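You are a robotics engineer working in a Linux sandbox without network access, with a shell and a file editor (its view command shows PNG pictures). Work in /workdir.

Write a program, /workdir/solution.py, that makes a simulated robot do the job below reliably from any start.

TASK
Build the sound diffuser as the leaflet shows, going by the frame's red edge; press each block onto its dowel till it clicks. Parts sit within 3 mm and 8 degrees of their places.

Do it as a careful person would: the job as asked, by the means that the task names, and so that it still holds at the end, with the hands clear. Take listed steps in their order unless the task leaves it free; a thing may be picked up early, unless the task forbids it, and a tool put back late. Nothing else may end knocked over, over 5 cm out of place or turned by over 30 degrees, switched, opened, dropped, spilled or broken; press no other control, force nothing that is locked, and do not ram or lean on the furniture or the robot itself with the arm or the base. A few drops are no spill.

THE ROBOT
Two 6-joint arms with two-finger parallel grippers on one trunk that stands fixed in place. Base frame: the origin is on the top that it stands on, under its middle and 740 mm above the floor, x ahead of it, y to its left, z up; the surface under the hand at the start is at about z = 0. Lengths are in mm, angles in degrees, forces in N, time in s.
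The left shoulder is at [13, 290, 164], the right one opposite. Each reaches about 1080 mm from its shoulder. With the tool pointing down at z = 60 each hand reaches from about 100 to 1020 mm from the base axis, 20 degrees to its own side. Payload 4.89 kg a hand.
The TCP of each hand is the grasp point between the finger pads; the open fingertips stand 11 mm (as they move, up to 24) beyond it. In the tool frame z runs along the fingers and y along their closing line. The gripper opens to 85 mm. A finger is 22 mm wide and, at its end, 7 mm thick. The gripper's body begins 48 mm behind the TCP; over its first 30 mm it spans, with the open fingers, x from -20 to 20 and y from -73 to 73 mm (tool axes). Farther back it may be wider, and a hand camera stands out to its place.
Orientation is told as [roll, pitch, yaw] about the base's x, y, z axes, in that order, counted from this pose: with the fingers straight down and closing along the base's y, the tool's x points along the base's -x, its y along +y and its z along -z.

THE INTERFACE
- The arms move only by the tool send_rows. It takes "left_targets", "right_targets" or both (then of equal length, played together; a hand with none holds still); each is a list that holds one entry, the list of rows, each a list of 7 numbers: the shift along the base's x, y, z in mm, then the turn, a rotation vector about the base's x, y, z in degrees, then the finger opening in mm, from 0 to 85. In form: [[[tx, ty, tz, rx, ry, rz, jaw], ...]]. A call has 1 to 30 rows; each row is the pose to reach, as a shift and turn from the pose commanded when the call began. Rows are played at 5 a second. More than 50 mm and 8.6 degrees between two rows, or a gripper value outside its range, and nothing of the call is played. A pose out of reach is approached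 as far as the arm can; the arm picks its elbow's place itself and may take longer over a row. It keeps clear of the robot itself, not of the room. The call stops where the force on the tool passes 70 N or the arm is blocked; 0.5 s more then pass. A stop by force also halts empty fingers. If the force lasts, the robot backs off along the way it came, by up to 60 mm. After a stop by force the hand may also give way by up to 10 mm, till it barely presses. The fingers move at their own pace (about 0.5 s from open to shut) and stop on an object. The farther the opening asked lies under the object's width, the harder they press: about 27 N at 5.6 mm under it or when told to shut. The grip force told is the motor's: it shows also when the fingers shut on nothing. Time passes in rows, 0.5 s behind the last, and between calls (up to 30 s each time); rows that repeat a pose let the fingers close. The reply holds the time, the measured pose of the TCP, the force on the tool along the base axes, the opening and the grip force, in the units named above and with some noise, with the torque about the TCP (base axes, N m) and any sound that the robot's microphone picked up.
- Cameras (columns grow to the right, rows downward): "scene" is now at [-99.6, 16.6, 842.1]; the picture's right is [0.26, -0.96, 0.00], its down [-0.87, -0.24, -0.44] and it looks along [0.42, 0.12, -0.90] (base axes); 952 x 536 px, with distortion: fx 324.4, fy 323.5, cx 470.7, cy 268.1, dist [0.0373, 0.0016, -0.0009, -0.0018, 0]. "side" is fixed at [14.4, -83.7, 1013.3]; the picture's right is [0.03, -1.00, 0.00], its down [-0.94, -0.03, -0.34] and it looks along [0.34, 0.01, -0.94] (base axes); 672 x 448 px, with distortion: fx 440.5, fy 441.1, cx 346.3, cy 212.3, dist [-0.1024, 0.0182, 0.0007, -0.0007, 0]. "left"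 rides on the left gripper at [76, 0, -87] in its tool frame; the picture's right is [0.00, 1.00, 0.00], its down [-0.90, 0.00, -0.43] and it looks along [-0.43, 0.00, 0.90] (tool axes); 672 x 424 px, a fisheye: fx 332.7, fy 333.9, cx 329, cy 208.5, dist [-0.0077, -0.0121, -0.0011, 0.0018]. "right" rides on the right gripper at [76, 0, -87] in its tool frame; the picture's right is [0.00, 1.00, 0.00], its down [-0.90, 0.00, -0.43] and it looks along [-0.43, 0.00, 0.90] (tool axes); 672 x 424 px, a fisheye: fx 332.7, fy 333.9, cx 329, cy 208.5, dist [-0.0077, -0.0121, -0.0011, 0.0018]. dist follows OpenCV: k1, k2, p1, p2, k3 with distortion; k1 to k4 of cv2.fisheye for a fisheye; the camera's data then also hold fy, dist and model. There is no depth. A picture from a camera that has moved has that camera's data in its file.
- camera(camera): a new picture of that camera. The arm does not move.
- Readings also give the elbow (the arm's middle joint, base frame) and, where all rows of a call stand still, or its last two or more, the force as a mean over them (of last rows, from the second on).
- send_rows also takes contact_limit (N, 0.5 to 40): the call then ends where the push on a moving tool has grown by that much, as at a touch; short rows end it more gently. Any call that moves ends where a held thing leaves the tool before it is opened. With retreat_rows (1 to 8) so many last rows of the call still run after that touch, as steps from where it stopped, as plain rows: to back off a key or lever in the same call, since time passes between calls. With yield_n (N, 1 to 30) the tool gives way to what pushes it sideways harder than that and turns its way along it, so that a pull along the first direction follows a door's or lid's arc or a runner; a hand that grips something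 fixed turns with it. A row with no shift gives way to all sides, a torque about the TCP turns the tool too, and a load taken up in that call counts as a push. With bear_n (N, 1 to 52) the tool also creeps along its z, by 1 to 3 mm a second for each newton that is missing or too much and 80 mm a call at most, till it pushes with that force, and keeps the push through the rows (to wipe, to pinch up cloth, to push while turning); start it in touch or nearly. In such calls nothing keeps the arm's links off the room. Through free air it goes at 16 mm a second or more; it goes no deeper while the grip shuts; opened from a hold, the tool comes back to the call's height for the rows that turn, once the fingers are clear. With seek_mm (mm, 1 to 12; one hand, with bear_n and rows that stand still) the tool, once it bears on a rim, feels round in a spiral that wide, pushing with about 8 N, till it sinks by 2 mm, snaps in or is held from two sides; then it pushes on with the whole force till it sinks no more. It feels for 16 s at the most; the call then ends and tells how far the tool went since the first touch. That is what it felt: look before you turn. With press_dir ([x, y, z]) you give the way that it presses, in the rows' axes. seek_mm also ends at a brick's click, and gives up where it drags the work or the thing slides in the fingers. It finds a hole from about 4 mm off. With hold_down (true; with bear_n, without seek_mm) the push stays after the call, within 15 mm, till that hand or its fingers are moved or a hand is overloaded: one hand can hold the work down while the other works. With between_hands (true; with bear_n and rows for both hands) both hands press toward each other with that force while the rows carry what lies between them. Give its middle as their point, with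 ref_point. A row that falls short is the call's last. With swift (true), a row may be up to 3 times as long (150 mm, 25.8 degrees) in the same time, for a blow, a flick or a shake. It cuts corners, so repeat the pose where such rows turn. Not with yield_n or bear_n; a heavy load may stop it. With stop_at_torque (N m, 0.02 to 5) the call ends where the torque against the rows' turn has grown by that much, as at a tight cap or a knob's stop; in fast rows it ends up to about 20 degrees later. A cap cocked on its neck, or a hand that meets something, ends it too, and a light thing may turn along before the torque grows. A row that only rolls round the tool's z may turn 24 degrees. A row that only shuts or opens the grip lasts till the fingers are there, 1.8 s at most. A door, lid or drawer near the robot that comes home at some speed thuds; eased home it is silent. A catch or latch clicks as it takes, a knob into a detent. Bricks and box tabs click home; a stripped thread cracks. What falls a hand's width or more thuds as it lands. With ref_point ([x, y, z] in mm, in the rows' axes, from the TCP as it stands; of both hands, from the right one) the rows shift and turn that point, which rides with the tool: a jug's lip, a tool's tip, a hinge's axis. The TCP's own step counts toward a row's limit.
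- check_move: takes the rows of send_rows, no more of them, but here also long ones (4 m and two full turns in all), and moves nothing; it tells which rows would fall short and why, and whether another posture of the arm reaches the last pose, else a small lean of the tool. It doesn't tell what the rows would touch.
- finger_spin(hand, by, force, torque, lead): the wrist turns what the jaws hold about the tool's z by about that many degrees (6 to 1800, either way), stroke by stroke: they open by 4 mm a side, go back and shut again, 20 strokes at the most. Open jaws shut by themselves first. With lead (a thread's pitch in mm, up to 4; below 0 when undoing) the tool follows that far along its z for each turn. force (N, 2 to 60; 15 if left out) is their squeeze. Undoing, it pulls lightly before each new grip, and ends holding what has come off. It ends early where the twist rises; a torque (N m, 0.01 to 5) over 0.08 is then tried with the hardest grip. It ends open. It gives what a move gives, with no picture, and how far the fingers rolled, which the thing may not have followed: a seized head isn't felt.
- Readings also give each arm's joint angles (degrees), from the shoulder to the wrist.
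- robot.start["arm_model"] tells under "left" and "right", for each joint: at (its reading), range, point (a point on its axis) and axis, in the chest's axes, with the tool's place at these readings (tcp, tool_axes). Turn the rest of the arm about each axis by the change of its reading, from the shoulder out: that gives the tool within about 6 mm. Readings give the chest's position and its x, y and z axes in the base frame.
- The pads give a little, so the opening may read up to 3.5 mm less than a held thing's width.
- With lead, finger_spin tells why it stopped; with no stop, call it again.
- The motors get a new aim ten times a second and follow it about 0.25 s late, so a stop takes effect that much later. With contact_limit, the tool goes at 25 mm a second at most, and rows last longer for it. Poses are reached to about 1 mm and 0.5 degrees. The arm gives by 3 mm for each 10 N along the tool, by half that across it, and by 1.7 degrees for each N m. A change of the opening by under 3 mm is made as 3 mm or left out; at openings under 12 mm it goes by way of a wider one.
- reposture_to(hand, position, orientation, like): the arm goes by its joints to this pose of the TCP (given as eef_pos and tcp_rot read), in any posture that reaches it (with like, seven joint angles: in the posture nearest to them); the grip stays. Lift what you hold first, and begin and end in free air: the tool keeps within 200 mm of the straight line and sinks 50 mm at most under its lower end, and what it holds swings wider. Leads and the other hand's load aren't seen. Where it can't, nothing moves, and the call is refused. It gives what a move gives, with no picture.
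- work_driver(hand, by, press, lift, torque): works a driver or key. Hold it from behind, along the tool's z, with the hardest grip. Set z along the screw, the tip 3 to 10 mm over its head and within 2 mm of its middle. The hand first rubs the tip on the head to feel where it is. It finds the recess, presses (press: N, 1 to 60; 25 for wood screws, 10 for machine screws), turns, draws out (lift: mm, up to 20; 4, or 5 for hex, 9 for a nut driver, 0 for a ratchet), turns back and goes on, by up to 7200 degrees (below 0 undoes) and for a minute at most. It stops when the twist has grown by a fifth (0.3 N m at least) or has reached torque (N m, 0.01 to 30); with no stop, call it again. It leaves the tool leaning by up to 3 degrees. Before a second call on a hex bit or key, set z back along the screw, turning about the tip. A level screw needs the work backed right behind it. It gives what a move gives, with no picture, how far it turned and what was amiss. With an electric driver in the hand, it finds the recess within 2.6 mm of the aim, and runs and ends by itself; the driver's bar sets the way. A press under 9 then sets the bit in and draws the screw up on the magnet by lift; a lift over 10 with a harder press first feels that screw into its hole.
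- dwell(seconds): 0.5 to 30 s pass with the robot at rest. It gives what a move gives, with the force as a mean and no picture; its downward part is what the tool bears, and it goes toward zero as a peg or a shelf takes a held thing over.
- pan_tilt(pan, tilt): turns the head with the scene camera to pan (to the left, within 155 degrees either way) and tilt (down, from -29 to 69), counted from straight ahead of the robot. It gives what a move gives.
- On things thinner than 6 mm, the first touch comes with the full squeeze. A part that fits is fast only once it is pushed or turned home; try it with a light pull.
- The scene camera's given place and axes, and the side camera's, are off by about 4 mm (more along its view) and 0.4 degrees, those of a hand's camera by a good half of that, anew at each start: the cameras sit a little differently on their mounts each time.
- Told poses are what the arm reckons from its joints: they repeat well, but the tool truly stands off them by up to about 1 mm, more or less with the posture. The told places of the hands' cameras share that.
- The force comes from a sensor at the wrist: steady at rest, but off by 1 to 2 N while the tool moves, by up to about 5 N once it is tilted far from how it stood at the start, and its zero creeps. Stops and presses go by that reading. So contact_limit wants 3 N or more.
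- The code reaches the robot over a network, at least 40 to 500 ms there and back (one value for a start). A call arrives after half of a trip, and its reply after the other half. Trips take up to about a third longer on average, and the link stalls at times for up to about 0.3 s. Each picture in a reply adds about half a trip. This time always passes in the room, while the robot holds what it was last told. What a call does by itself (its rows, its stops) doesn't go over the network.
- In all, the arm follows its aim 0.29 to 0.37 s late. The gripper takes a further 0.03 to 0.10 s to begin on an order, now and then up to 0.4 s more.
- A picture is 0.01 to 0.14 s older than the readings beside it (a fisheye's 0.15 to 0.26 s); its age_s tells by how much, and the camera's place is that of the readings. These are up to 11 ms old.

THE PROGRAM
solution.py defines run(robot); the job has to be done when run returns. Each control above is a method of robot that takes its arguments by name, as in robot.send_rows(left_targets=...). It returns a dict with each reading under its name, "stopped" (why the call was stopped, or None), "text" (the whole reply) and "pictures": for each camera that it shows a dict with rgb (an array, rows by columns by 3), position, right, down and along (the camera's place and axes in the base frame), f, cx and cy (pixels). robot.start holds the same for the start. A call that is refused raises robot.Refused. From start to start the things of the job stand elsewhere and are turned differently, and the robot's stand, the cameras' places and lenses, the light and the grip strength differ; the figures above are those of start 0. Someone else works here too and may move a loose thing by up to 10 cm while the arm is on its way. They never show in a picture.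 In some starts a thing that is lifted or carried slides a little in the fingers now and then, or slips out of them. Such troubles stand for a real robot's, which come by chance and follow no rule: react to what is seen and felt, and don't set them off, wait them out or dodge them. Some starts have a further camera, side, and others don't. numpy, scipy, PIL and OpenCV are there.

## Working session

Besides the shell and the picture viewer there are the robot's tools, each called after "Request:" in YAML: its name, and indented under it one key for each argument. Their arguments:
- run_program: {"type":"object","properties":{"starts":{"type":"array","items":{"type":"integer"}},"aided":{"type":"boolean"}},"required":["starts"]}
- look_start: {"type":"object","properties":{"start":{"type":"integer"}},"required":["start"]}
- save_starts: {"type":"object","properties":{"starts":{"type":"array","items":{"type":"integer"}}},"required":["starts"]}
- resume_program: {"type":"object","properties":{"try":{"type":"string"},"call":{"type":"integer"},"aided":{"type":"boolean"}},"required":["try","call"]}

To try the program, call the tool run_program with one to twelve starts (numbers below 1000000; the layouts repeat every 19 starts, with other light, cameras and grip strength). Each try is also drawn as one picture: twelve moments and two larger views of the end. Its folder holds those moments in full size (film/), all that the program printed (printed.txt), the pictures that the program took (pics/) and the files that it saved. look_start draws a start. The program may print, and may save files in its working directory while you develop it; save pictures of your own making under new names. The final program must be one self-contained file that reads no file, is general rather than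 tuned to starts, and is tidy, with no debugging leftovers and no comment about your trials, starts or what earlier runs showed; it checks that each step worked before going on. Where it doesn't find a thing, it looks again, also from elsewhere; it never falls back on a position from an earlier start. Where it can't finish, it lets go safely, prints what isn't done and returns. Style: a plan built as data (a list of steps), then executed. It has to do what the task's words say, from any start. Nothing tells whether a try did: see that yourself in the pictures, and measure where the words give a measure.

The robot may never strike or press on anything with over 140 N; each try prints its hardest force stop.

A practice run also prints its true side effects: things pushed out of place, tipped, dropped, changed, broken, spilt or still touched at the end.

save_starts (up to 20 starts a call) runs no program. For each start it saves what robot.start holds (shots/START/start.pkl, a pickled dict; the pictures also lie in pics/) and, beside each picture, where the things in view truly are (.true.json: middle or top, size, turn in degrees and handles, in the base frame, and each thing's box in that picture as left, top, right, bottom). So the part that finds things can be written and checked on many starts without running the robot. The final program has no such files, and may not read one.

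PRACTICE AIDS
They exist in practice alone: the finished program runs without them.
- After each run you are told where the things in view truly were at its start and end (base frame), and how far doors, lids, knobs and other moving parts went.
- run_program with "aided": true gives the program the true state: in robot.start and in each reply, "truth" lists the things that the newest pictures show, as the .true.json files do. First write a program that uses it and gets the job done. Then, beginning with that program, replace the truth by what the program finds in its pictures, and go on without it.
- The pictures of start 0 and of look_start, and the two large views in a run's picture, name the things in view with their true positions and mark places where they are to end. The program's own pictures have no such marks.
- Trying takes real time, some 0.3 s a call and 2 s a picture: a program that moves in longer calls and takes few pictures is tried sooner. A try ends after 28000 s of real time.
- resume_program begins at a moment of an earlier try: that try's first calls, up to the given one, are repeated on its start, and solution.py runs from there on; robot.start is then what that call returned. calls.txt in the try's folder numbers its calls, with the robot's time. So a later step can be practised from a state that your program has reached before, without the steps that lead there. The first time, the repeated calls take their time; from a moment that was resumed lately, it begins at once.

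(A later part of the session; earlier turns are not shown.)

```bash
cd /workdir && cat src/p4_hand.py src/p5_find.py
```

```text
# ---------------------------------------------------------------- moving a hand

OPEN, GRIP = 85.0, 30.0
GIVE = 0.36


def paced(start, path, speed):
    """Picks the poses of a dense path that make rows of at most speed mm, easing in and out."""
    path = [start] + list(path)
    steps = np.array([distance(a, b) for a, b in zip(path, path[1:])])
    along = np.concatenate([[0], np.cumsum(np.maximum(steps[:, 0] / speed, steps[:, 1] / 7.0) + 1e-6)])
    weights = np.array([0.5] + [1.0] * max(int(np.ceil(along[-1] - 1.3)), 0) + [0.55, 0.25])
    poses = []
    for mark in np.cumsum(weights) / weights.sum() * along[-1]:
        k = min(np.searchsorted(along, mark), len(path) - 1)
        part = (mark - along[k - 1]) / (along[k] - along[k - 1])
        poses.append(nudged(path[k - 1], step_between(path[k - 1], path[k]) * part))
    return poses


class Hand:
    """One arm with its gripper and camera.

    aim is the pose that it was last told, trimmed to what it reads, and standby its posture while the other arm
    works. It holds the block held, whose pose from the tool is in_hand. failures are poses that it did not manage.
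    """

    def __init__(self, robot, name):
        self.robot, self.name = robot, name
        self.arm, self.camera = Arm(name, robot.start), Camera()
        self.reply = robot.start
        self.aim, self.opening = self.pose, OPEN
        self.lens = inverse(self.pose) @ told_pose(robot.start["pictures"][name])
        self.parking = self.arm.poses(PARKED[None])[0]
        self.standby = self.joints
        self.held = self.in_hand = None
        self.clicked = False
        self.failures = deque(maxlen=4)

    @property
    def pose(self):
        pose = shift(*self.reply[f"{self.name}_eef_pos"])
        pose[:3, :3] = Rotation.from_euler("xyz", self.reply[f"{self.name}_tcp_rot"], degrees=True).as_matrix()
        return pose @ TOOL_DOWN

    @property
    def joints(self):
        return np.delete(self.reply[f"{self.name}_joint angles"], 2)

    @property
    def gap(self):
        return self.reply[f"{self.name}_finger_gap"]

    @property
    def parked(self):
        return distance(self.aim, self.parking)[0] < 20

    @property
    def gripping(self):
        return self.held is not None and abs(self.gap - self.held.width_in(self.in_hand)) < 3.5

    def send(self, poses, **options):
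        """Plays the poses as rows. Tells whether they ran to their end."""
        while poses:
            count = 1
            while count < min(len(poses), 30) and distance(self.aim, poses[count])[1] < 150:
                count += 1
            rows = [[*map(float, step_between(self.aim, pose)), float(self.opening)] for pose in poses[:count]]
            self.reply = self.robot.send_rows(**{f"{self.name}_targets": [rows]}, **options)
            self.clicked |= any(word in row for row in self.reply["text"].splitlines()
                                if row.startswith("heard") for word in ("snap", "click"))
            if self.reply["stopped"]:
                on_line = "row's line" in self.reply["stopped"]
                self.aim = nearest([self.aim] + poses[:count], self.pose) if on_line else self.pose
                return False
            self.aim, poses = poses[count - 1], poses[count:]
        if "bear_n" not in options:
            self.aim = nudged(self.aim, np.clip(step_between(self.aim, self.pose), -1, 1) * [0.4, 0.4, 0.4, 0, 0, 0])
        return True

    def shortfall(self, goal):
        """Notes that the goal was not reached, and gives the mishap for it."""
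        self.aim = self.pose
        self.failures.append(goal)
        return Mishap(f"the {self.name} hand fell short of its goal")

    def follow(self, path, speed=45.0):
        """Follows a path through free air to its end."""
        for _ in range(3):
            if not self.send(paced(self.aim, path, speed) + path[-1:]):
                raise Mishap(f"the {self.name} hand was {self.reply['stopped']}")
            error = step_between(self.aim, self.pose)
            if np.abs(error).max() < 0.8:
                return
            self.aim, path = nudged(self.aim, error * (np.abs(error) > 0.55)), path[-1:]
            if np.linalg.norm(error[:3]) > 25 or np.linalg.norm(error[3:]) > 8:
                break
        raise self.shortfall(path[-1])

    def straight(self, goal, speed=25.0):
        self.follow(line(self.aim, goal), speed)

    def feel(self, goal, limit, pace=5.0):
        """Goes slowly toward the goal. Tells whether it was stopped on the way."""
        stopped = not self.send(line(self.aim, goal, pace), contact_limit=limit)
        if not stopped and distance(goal, self.pose)[0] > 4 + GIVE * limit:
            raise self.shortfall(goal)
        return stopped

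    def square_up(self):
        """The arm lets small errors of turn stand; a short twist and back makes it take them out."""
        if distance(self.aim, self.pose)[1] > 0.25:
            self.send([self.aim @ turn(Z, 1.6), self.aim, self.aim])

    def seek(self):
        """Feels round with the held block till it sinks onto what it bears on, and pushes it on."""
        self.send([self.aim] * 3, bear_n=16.0, seek_mm=3.0)
        self.aim = self.pose

    def press(self, force):
        """Pushes along the fingers with this force."""
        if self.send([self.aim] * 8, bear_n=force):
            self.aim = self.aim @ shift(z=(inverse(self.aim) @ self.pose)[2, 3] + GIVE * force)

    def set_jaw(self, opening):
        self.opening = opening
        self.send([self.aim] * 2)

# ---------------------------------------------------------------- finding the things

CELL = 7.0
GROUND = np.stack(np.meshgrid(np.arange(-100, 800, CELL), np.arange(-650, 700, CELL), 0.0, indexing="ij"), -1)[:, :, 0]
LEVELS = np.arange(CELL, 190, CELL)
TABLE = span((-900, 900), (-900, 900), (-100, 0))
CREDIBLE, CONVINCING = 0.68, 0.78


def votes_at(points, views):
    """For each label, the number of pictures that show it at each point: (labels, points)."""
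    votes = np.zeros((BROWN + 1, len(points)), np.float32)
    for view in views:
        votes[view.labels_at(view.project(points)), np.arange(len(points))] += 1
    votes[UNKNOWN] = 0
    return votes


def ground_votes(views, height=0.0):
    return votes_at((GROUND + height * Z).reshape(-1, 3), views).reshape(-1, *GROUND.shape[:2])


def share(votes, shades):
    return votes[list(shades)].sum(0) / (votes.sum(0) + 1)


def likeness(votes, shades):
    """Near 1 where all pictures show these shades; below 0 where they see past to the table."""
    return share(votes, shades) - 2 * share(votes, (MAT, BOARD))


def best_place(layers, yaws):
    """Slides and turns a pattern over the table; each layer is (map, x range, y range). Gives merit and pose."""
    reach = int(max(np.hypot(np.abs(xs).max(), np.abs(ys).max()) for _, xs, ys in layers) / CELL) + 1
    ticks = np.arange(-reach, reach + 1) * CELL
    offsets = np.stack(np.meshgrid(ticks, ticks, 0.0, indexing="ij"), -1)[:, :, 0]
    best = (-np.inf, None)
    for yaw in yaws:
        local, merit = apply(turn(Z, -yaw), offsets), 0
        for chart, *ranges in layers:
            kernel = np.prod([np.clip(0.5 + np.minimum(local[..., k] - low, high - local[..., k]) / CELL, 0, 1)
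                              for k, (low, high) in enumerate(ranges)], 0)
            merit = merit + cv2.filter2D(chart, -1, kernel / kernel.sum(), borderType=cv2.BORDER_CONSTANT)
        cell = np.unravel_index(merit.argmax(), merit.shape)
        if merit[cell] > best[0]:
            best = (merit[cell], shift(*GROUND[cell]) @ turn(Z, yaw))
    return best


def cells_of(points):
    """Row, column and level of each point in the grid of voxels, as fractions."""
    return np.moveaxis((points - GROUND[0, 0] - LEVELS[0] * Z) / CELL, -1, 0)


class Hull:
    """The space over the table that no picture sees through, and what each picture shows at it."""

    def __init__(self, views, area, leaflet):
        cells = np.argwhere(np.repeat(area[..., None], len(LEVELS), 2))
        points = GROUND[cells[:, 0], cells[:, 1]] + np.outer(LEVELS[cells[:, 2]], Z)
        through = np.zeros(len(points))
        for view in views:
            left = through < 3
            through[left] += np.isin(view.labels_at(view.project(points[left])), (MAT, BOARD))
        self.views, self.cells, self.points = views, cells[through < 3], points[through < 3]
        self.labels = np.array([view.labels_at(view.project(self.points)) for view in views])
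        self.looks = (self.labels != UNKNOWN).sum(0) + 1
        for view, labels in zip(views, self.labels):
            solid = np.nonzero(labels > BOARD)[0]
            behind = self.behind(view, self.points[solid])
            on_table = ndimage.map_coordinates(area, cells_of(behind)[:2], order=0)
            labels[solid[~on_table | hidden(view.eye, behind, bodies([leaflet]))]] = UNKNOWN

    @staticmethod
    def behind(view, points):
        """Where the lines of sight to the points meet the table's plane."""
        return view.eye + (points - view.eye) * view.eye[2] / np.maximum(view.eye[2] - points[:, 2:], 1)

    def likeness(self, shades, known, discount):
        """How like these shades each voxel is. What known things account for counts less by discount."""
        votes = np.isin(self.labels, shades).astype(np.float32)
        screens = bodies([thing for thing in known if set(shades) & set(thing.shades)])
        for view, vote in zip(self.views, votes):
            vote[vote > 0] -= discount * hidden(view.eye, self.behind(view, self.points[vote > 0]), screens)
        alike = (votes.sum(0) - 2 * np.isin(self.labels, (MAT, BOARD)).sum(0)) / self.looks
        likely = np.nonzero(alike > 0)[0]
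        taken = stacked([box for thing in known for box in thing.boxes()])
        alike[likely[point_gaps(self.points[likely], taken).min(1) < 2]] = -1
        values = np.full(GROUND.shape[:2] + LEVELS.shape, -1.0, np.float32)
        values[tuple(self.cells.T)] = np.maximum(alike, -1)
        return values


def resting_guesses(block, values):
    """The likeliest standing pose and lying pose of the block on the table or on a board."""
    guesses = []
    for length, height, tip in ((WIDTH, block.height, 0), (block.height, WIDTH, 90)):
        chart = values[..., LEVELS < height + 2].mean(-1)
        layers = [(chart, (-length / 2, length / 2), (-WIDTH / 2, WIDTH / 2))]
        merit, pose = best_place(layers, np.arange(0, 90 + tip, 7.5))
        if merit > 0.05:
            guesses.append(raised(pose, height / 2 + 6) @ turn(Y, tip))
    return guesses


def free_guesses(block, values, centre):
    """Poses near the centre, at any height and slant, in which the block fills space of its colour."""
    ticks = [np.linspace(3 - half, half - 3, int(half / 6)) for half in block.half]
    inside = np.array(list(itertools.product(*ticks)))

    def filling(poses):
        cells = cells_of(apply_each(poses, inside))
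        return ndimage.map_coordinates(values, cells, order=1, mode="grid-constant", cval=-1).mean(1)

    starts = [shift(*centre) @ turn(Z, yaw) @ turn(Y, tip)
              for tip, yaw in ((0, 0), *itertools.product((65,), range(0, 360, 60)))]
    return [search(start, [10, 10, 10, 18, 18, 18], filling) for start in starts]


class Scene:
    """What the pictures have shown: the things, the table's area and where its mat is bare."""

    def __init__(self):
        self.frame, self.leaflet = new_frame(), new_leaflet()
        self.blocks = [Block(step.colour) for step in PLAN]
        self.area = np.zeros(GROUND.shape[:2], bool)
        self.bare = np.zeros(GROUND.shape[:2], bool)
        self.certain = False

    def things(self):
        return [thing for thing in (self.frame, self.leaflet, *self.blocks) if thing.pose is not None]

    def loose(self):
        return [block for block in self.blocks if block.seat is None]

    def movable(self):
        return [self.frame, self.leaflet, *self.loose()]

    def missing(self):
        return [thing for thing in self.movable() if thing.pose is None]

    def boxes(self, but=None):
        return [box for thing in self.things() if thing is not but for box in thing.boxes()]

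    def update(self, views, cameras):
        """Keeps the things that the pictures confirm and seeks the others; calibrates the cameras given."""
        self.map_table(views)
        for thing in self.movable():
            if thing.pose is not None:
                fit([thing], views, (6, 3, 2), self.things())
                self.keep_if_credible(thing, views)
        if self.frame.pose is None:
            self.seek_frame(views, cameras)
        if self.leaflet.pose is None:
            self.seek_leaflet(views)
        if self.frame.pose is not None and self.missing():
            hull = Hull(views, self.area, self.leaflet)
            tall_first = sorted(self.loose(), key=lambda block: -block.height)
            for colour_blind, freely, block in itertools.product((False, True), (False, True), tall_first):
                if block.pose is None:
                    self.seek_block(block, hull, views, freely, colour_blind)
        self.certain = not self.missing()
        if self.certain:
            fit([self.frame] + self.loose(), views, (4, 3, 3, 2, 2), self.things(), cameras)
            for block in self.loose():
                choose_axis(block, views, self.things())

    def keep_if_credible(self, thing, views):
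        if credence(thing, views, self.things()) < (0.45 if thing is self.leaflet else CREDIBLE):
            thing.move(None)

    def map_table(self, views):
        votes = ground_votes(views)
        self.bare = np.where(votes.sum(0) > 1, share(votes, (MAT,)) > 0.45, self.bare)
        _, parts, stats, _ = cv2.connectedComponentsWithStats(ndimage.binary_opening(self.bare).astype(np.uint8))
        large = (np.isin(parts, 1 + np.nonzero(stats[1:, cv2.CC_STAT_AREA] > 400)[0]) | self.area).astype(np.uint8)
        if large.any():
            self.area = cv2.fillConvexPoly(large, cv2.convexHull(cv2.findNonZero(large)), 1) > 0

    def seek_frame(self, views, cameras):
        votes, across = ground_votes(views, RIM_TOP - 4), (-FRAME_HALF, FRAME_HALF)
        layers = [(likeness(votes, (RED,)) * self.area, (-FRAME_HALF, -TRAY_HALF), across),
                  (likeness(votes, (CREAM, ORANGE, TEAL, BROWN)), (-TRAY_HALF, FRAME_HALF), across),
                  (likeness(votes, (CREAM,)), (TRAY_HALF, FRAME_HALF), across)]
        self.frame.move(best_place(layers, np.arange(0, 360, 4))[1])
        fit([self.frame], views, (14, 8, 5), self.things())
        fit([self.frame], views, (6, 4, 3, 2), self.things(), cameras)
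        self.keep_if_credible(self.frame, views)
        if self.frame.pose is None:
            for camera in cameras:
                camera.mount = np.eye(4)

    def seek_leaflet(self, views):
        votes, across = ground_votes(views), (-SHEET_HALF, SHEET_HALF)
        layers = [(share(votes, (PAPER, CREAM)) * self.area, (0, 120), across),
                  (-share(votes, (MAT,)), (0, 20), across),
                  (share(votes, (MAT, BOARD)) * self.area / 2, (-20, 0), across)]
        self.leaflet.move(best_place(layers, np.arange(-60, 61, 2))[1])
        fit([self.leaflet], views, (20, 12, 8, 5, 3, 2), self.things())
        self.keep_if_credible(self.leaflet, views)

    def seek_block(self, block, hull, views, freely, colour_blind):
        """Tries the likeliest spots of the block's colour: as it would rest on the table, or freely.

        Shade and gloss can hide a colour; colour_blind tries any spots that no known thing accounts for.
        """
        others, trials = self.things(), []
        block.shades = SOLID if colour_blind else SHADES[block.colour]
        values = hull.likeness(SOLID if colour_blind else block.shades[:1], others, 0.3 if freely else 1.0)
        taken = stacked(self.boxes() + [TABLE])
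        for _ in range(2 if freely else 4):
            smooth = ndimage.uniform_filter(values, 5, mode="nearest")
            row, column, level = np.unravel_index(smooth.argmax(), smooth.shape)
            centre = GROUND[row, column] + LEVELS[level] * Z
            reach = np.linalg.norm(GROUND - GROUND[row, column], axis=-1)[..., None] - block.height
            near = np.where(reach < 15, values, np.float32(-1))
            for guess in free_guesses(block, near, centre) if freely else resting_guesses(block, near):
                block.move(guess)
                fit([block], views, (10, 6, 4, 3, 2, 2), others)
                if box_gaps(block.pose[None], block.half, taken).min() > -10:
                    trials.append((credence(block, views, others), block.pose))
            merit, pose = max(trials, key=lambda trial: trial[0], default=(0, None))
            if merit > CONVINCING:
                break
            values = np.where(reach < 0, np.float32(-1), values)
        block.shades, block.bore_known = SHADES[block.colour], False
        block.move(pose if merit > (CONVINCING if colour_blind else CREDIBLE) else None)

    def on_mat(self, block, poses):
        """Whether the block has nothing but bare mat under and round it in each of the poses."""
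        marks = np.array(list(itertools.product((-1, 0, 1), repeat=3))) * (block.half + 10)
        return ndimage.map_coordinates(self.bare, cells_of(apply_each(poses, marks))[:2], order=0).all(1)

    def spots(self, block):
        """Places on the bare mat that are well away from the table's edges and from the other things."""
        roomy = (ndimage.distance_transform_edt(self.bare) * CELL > 40) & (
            ndimage.distance_transform_edt(self.area) * CELL > 110)
        points = GROUND[::5, ::5][roomy[::5, ::5]]
        gaps = point_gaps(points + 10 * Z, stacked(self.boxes(but=block))).min(1)
        return points[(gaps > 85) & (points[:, 0] > 150)]
```

```bash
cd /workdir && cat src/p6_plan.py
```

```text
# ---------------------------------------------------------------- planning moves

OVERLAP = 19.0
BACK_OFF, LIFT = 70.0, 35.0
RELEASE = 58.0
ROOM = 18.0
SELF_GUARD = 22.0
OVER_BLOCKS, SAFE_LEVEL = 175.0, 310.0
# Detours for the middle of a way, in joint angles.
BULGES = np.array([[0, 0, 0, 0, 0, 0], [0, 15, -25, -10, 0, 0], [-25, 0, 0, 0, 0, 0], [25, 0, 0, 0, 0, 0],
                   [0, -10, -10, -20, 0, 0]])
QUARTERS = np.array([turn(Z, angle) for angle in range(0, 360, 90)])
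BOARDS = span((-900, 900), (-900, 900), (-100, BOARD_TOP))
UNSEEN_LEAFLET = span((420, 900), (-900, 900), (0, 275))

Pick = namedtuple("Pick", "hand grasp opening")


def top_grasps(block):
    """Tool poses, from the block, that take it squarely by its top."""
    return QUARTERS @ shift(z=block.height / 2 + fingertip(WIDTH) - OVERLAP) @ TOOL_DOWN


def fitting(block, grasps):
    """The grasps in which the block touches nothing of the hand but its pads."""
    grasps = np.reshape(grasps, (-1, 4, 4))
    gaps = box_gaps(inverse(grasps), block.half, stacked([KNUCKLES] + hand_boxes(WIDTH)[6:]))
    return grasps[(gaps[:, 0] > 0) & (gaps[:, 1:].min(1) > 4)]


def side_grasps(block):
    """Tool poses, from the block, with the fingers on two long faces and slanted from its axis."""
    reach = block.height / 2 - 18
    return fitting(block, [quarter @ shift(z=along) @ turn(Y, slant) @ TOOL_DOWN @ shift(z=-back)
                           for quarter, slant, back, along in itertools.product(
                               QUARTERS, range(-165, 181, 15), (8, 15, 22),
                               np.linspace(-reach, reach, 2 * int(reach / 15) + 1))])


def end_grasps(block):
    """Tool poses, from the block, with the fingers on its ends. Only a short block has any."""
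    return fitting(block, [turn(Z, angle) @ turn(X, side) @ TOOL_DOWN @ shift(z=-back)
                           for angle, side, back in itertools.product(range(0, 360, 15), (90, -90), (8, 15))
                           if block.height < OPEN - 12])


def seat_of(block, place):
    """The pose of a block on the dowel at this place, from the frame."""
    return shift(*np.multiply(place, PITCH), FLOOR_TOP + block.height / 2)


class Planner:
    """Chooses poses and ways that the arms reach without touching anything. Only one arm works at a time."""

    def __init__(self, scene, hands):
        self.scene, self.hands = scene, hands
        self.whim = 0.0

    def cheapest(self, costs):
        """Indices of the finite costs, least first. After mishaps whim shuffles them a little."""
        order = np.argsort(costs + self.whim * RANDOM.normal(size=len(costs)))
        return order[np.isfinite(costs[order])]

    def clearance(self, hand, poses, opening, but=None, in_hand=None):
        """The least gap from everything except but, which rides in the hand if in_hand is given.

        It is told up to 30 mm. The end of the arm's reach counts as an obstacle, too.
        """
        joints, spare = hand.arm.solve(poses)
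        gaps, reached = ROOM + 7 * spare, spare > -5
        if not reached.any():
            return gaps
        poses, (root, forearm, wrist, _) = poses[reached], hand.arm.balls(joints[reached])
        unseen = [UNSEEN_LEAFLET] * (self.scene.leaflet.pose is None)
        things = stacked(self.scene.boxes(but) + HEAD_POST + unseen + [BOARDS])
        parts = stacked(hand_boxes(opening) + ([] if in_hand is None else [(in_hand, but.half)]))
        other = next(other for other in self.hands if other is not hand)
        centres, radii = other.arm.all_balls(other.standby)
        idle = centres[None], radii
        least = [box_gaps(poses[:, None] @ parts[0], parts[1], things)]
        for (centres, radii), steadiness in (((root[0][:, 4:], root[1][4:]), 3), (forearm, 1.5), (wrist, 1)):
            least.append(steadiness * (point_gaps(centres, things) - radii[:, None] - 4))
        from_root, from_forearm, from_idle = (point_gaps(apply_each(inverse(poses), centres), parts) - radii[:, None] - 4
                                              for centres, radii in (root, forearm, idle))
        least += [3 * (from_root - SELF_GUARD), from_forearm, 3 * (from_idle - SELF_GUARD)]
        for (centres, radii), (others, sizes) in ((wrist, root), (wrist, idle), (forearm, idle)):
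            least.append(np.linalg.norm(centres[:, :, None] - others[:, None], axis=-1) - radii[:, None] - sizes - 4)
        gaps[reached] = np.min([part.min((1, 2)) for part in least] + [gaps[reached]], 0)
        return gaps

    def least_clearance(self, hand, poses, moves, opening, but=None, least=3.0):
        """As clearance, for each pose under all the moves (lift, back off).

        It is minus infinity where it is below least, or where the hand has lately failed.
        """
        gaps = np.full(len(poses), np.inf)
        for lift, back in moves:
            left = gaps >= least
            moved = raised(poses[left], lift) @ shift(z=-back)
            gaps[left] = np.minimum(gaps[left], self.clearance(hand, moved, opening, but))
            for failed in hand.failures:
                gaps[left] -= 100 * (np.abs((moved - failed) * [50, 50, 50, 1]).max((1, 2)) < 15)
        return np.where(gaps >= least, gaps, -np.inf)

    def route(self, hand, start, goal, opening, block=None, in_hand=None, room=ROOM):
        """The lowest clear way that goes up, across by the joints, and down; None if there is none."""
        ends = np.array([start, goal])
        opening = opening if block is None else block.width_in(in_hand)
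        margins = np.clip(self.clearance(hand, ends, opening, block, in_hand) - 2, [-16, 0], ROOM)

        def clear(path):
            away = np.linalg.norm(path[:, None, :3, 3] - ends[:, :3, 3], axis=-1)
            wanted = np.minimum((0.15 * away + margins).min(1), room)
            return self.clearance(hand, path, opening, block, in_hand) >= wanted

        columns = [np.array([raised(end, lift) for lift in np.arange(0, max(520 - end[2, 3], 1), 12.5)]) for end in ends]
        counts = [np.append(clear(column), False).argmin() for column in columns]
        if counts[1] == 0:
            return None
        lowest = ends[:, 2, 3].min() if self.scene.certain else SAFE_LEVEL
        if block is None and distance(start, goal)[0] > 60:
            lowest = max(lowest, OVER_BLOCKS)
        stages = dict.fromkeys(tuple(int(np.clip((level - end[2, 3]) / 12.5 + 1.5, 1, max(count, 1)))
                                     for end, count in zip(ends, counts)) for level in np.arange(lowest, 530, 25))
        for bulge, (up, down) in itertools.product(BULGES, stages):
            first, last = hand.arm.solve([columns[0][up - 1], columns[1][down - 1]])[0]
            parts = np.linspace(0, 1, int((np.abs(last - first) + 3 * np.abs(bulge)).max() / 2.5) + 2)[1:, None]
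            across = hand.arm.poses(first + parts * (last - first) + np.sin(np.pi * parts) * bulge)
            if clear(across[::-4]).all() and clear(across).all():
                return [*columns[0][1:up], *across, *columns[1][:down][::-1]]
        return None

    def lifted(self, hand, block, grip):
        """The pose to which the hand lifts the block that it has gripped, to get it free of its neighbours."""
        poses = np.array([raised(grip, lift) for lift in np.arange(LIFT, 170, 15)])
        in_hand = inverse(grip) @ block.pose
        return poses[(self.clearance(hand, poses, block.width_in(in_hand), block, in_hand) > 2.5).argmax()]

    def effort(self, hand, poses):
        """A cost for the way from where the hand is to each pose."""
        turns = np.abs(hand.arm.solve(poses)[0] - hand.joints)
        return turns @ [1, 1, 1, 0.5, 0.5, 0.3] / 150

    def picks(self, block, grasps, costs=0.0):
        """The ways to take the block by one of the grasps, which are all equally wide; best first."""
        poses = block.pose @ grasps
        usable = (poses[:, 2, 2] < -0.3) & (np.abs(poses[:, 2, 1]) < 0.75)
        if not usable.any():
            return []
        costs = (costs + 3 * np.abs(poses[:, 2, 1]))[usable]
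        grasps, poses, width = grasps[usable], poses[usable], block.width_in(inverse(grasps[0]))
        options, totals = [], []
        for hand in self.hands:
            shut = self.least_clearance(hand, poses, [(0, 0), (LIFT / 2, 0), (LIFT, 0)], width, block)
            left, approach = np.isfinite(shut), [(0, back) for back in np.linspace(0, BACK_OFF, 5)]
            for play, narrowness in ((31.0, 0.0), (18.0, 0.6), (10.0, 1.6)):
                opening = min(width + play, OPEN)
                gaps = np.minimum(shut[left], self.least_clearance(hand, poses[left], approach, opening, block))
                options += [Pick(hand, grasp, opening) for grasp in grasps[left]]
                totals += [costs[left] + narrowness - 0.3 * np.minimum(gaps, 12) + self.effort(hand, poses[left])]
        return [options[index] for index in self.cheapest(np.concatenate(totals))]

    def seats(self, hand, block, in_hand, place):
        """The turns of the block on its dowel, as poses from the frame, that the hand can make; best first."""
        frame = self.scene.frame.pose
        seats = seat_of(block, place) @ QUARTERS
        poses = frame @ seats @ inverse(in_hand)
        gaps = np.minimum(self.least_clearance(hand, poses, [(0, 0), (60, 0), (140, 0)], RELEASE, block, 1.0),
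                          self.least_clearance(hand, raised(poses, 15), [(0, 0)], 0.0, block, 1.0))
        over_frame = poses[:, :2, 0] @ apply(frame, [0, 0, 0])[:2] - (poses[:, :2, 0] * poses[:, :2, 3]).sum(1)
        return seats[self.cheapest(0.3 * self.effort(hand, poses) - 0.2 * np.minimum(gaps, 8) - over_frame / PITCH)]

    def rests(self, hand, block, in_hand, spots, upright):
        """Poses on the spots, upright or lying, where the hand can leave the block and take it again; best first."""
        if upright:
            postures, again = [shift(z=block.height / 2)], top_grasps(block)
        else:
            postures = shift(z=WIDTH / 2) @ turn(Y, 90) @ QUARTERS
            again = QUARTERS @ np.array([turn(Y, 45), turn(Y, -45)])[:, None] @ TOOL_DOWN @ shift(z=-22)
        rests = [turn(Z, yaw) @ posture for posture in postures for yaw in range(0, 360, 20)
                 if (posture @ inverse(in_hand))[2, 2] < 0.05 and abs((posture @ inverse(in_hand))[2, 1]) < 0.3]
        rests = np.array([shift(*spot) @ rest for spot in spots for rest in rests]).reshape(-1, 4, 4)
        poses = rests @ inverse(in_hand)
        joints, spare = hand.arm.solve(poses)
        start = hand.arm.solve([block.pose @ inverse(in_hand)])[0]
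        costs = (np.abs(joints - start) @ [1, 1, 1, 0.5, 0.5, 0.3] / 150 + np.abs(joints[:, 4] - 90) / 100
                 + np.linalg.norm(rests[:, :2, 3] - block.pose[:2, 3], axis=1) / 150)
        order = self.cheapest(np.where((spare > 0) & self.scene.on_mat(block, rests), costs, np.inf))
        leaving = [(4, back) for back in np.linspace(0, BACK_OFF, 4)] + [(LIFT, 0), (50, BACK_OFF)]
        for batch in np.array_split(order, len(order) // 40 + 1):
            for index in batch[self.least_clearance(hand, poses[batch], leaving, OPEN, block) > 3]:
                retaken = rests[index] @ again.reshape(-1, 4, 4)
                if self.least_clearance(hand, retaken, [(5, 0), (5, BACK_OFF), (60, BACK_OFF)], 76.0, block).max() > 8:
                    yield rests[index]

    def viewpoints(self, block):
        """(hand, tool pose) from which the camera sees an end of the block closely, best first."""
        screens = bodies(self.scene.things(), block) + HEAD_POST
        options, totals = [], []
        turns = np.array([turn(Z, yaw) @ turn(Y, tilt) @ TOOL_DOWN for yaw in range(0, 360, 30) for tilt in (0, 25, -25)])
        for end, swing, rise, reach in itertools.product((1, -1), (0, -25, 25), (0.7, 1.3), (175, 230)):
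            face = apply(block.pose, np.array([[0, 0, 0], [1, 1, 0], [1, -1, 0], [-1, 1, 0], [-1, -1, 0]]) * 18
                         + end * block.height / 2 * Z)
            normal = end * block.pose[:3, 2]
            way = unit(apply(turn(Z, swing), normal) + rise * Z)
            eye = face[0] + reach * way
            if way @ normal < 0.55 or way[2] < 0.3 or hidden(eye, face, screens).any():
                continue
            for hand in self.hands:
                sideways, down, along = (-way @ (turns @ hand.lens)[:, :3, :3]).T
                poses = turns[(np.abs(sideways) < 0.6 * along) & (np.abs(down + 0.12 * along) < 0.25 * along)].copy()
                poses[:, :3, 3] = eye - poses[:, :3, :3] @ hand.lens[:3, 3]
                roomy = self.clearance(hand, poses, hand.opening) > 20
                options += [(hand, pose) for pose in poses[roomy]]
                totals += [reach / 100 - 4 * way @ normal + self.effort(hand, poses[roomy])]
        return [options[index] for index in self.cheapest(np.concatenate([[]] + totals))]

    def leeway(self, block, seat, level):
        """The small shift from the seat that best clears the tops at this level; taller neighbours are guides."""
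        taller = [rider for rider in self.scene.frame.riders if FLOOR_TOP + rider.height > level - 1]
        if level <= DOWEL_TOP or not taller:
            return np.eye(4)
        shifts = np.array([shift(x, y) for x, y in itertools.product(np.linspace(-2, 2, 17), repeat=2)])
        gaps = box_gaps(shifts @ seat, block.half, stacked([(rider.seat, rider.half + 200 * Z) for rider in taller]), 3.0)
        weights = [1.0 if FLOOR_TOP + rider.height < level + 1 else 0.15 for rider in taller]
        return shifts[np.argmin(np.exp(-2 * gaps) @ weights + 0.004 * np.linalg.norm(shifts[:, :2, 3], axis=1))]
```

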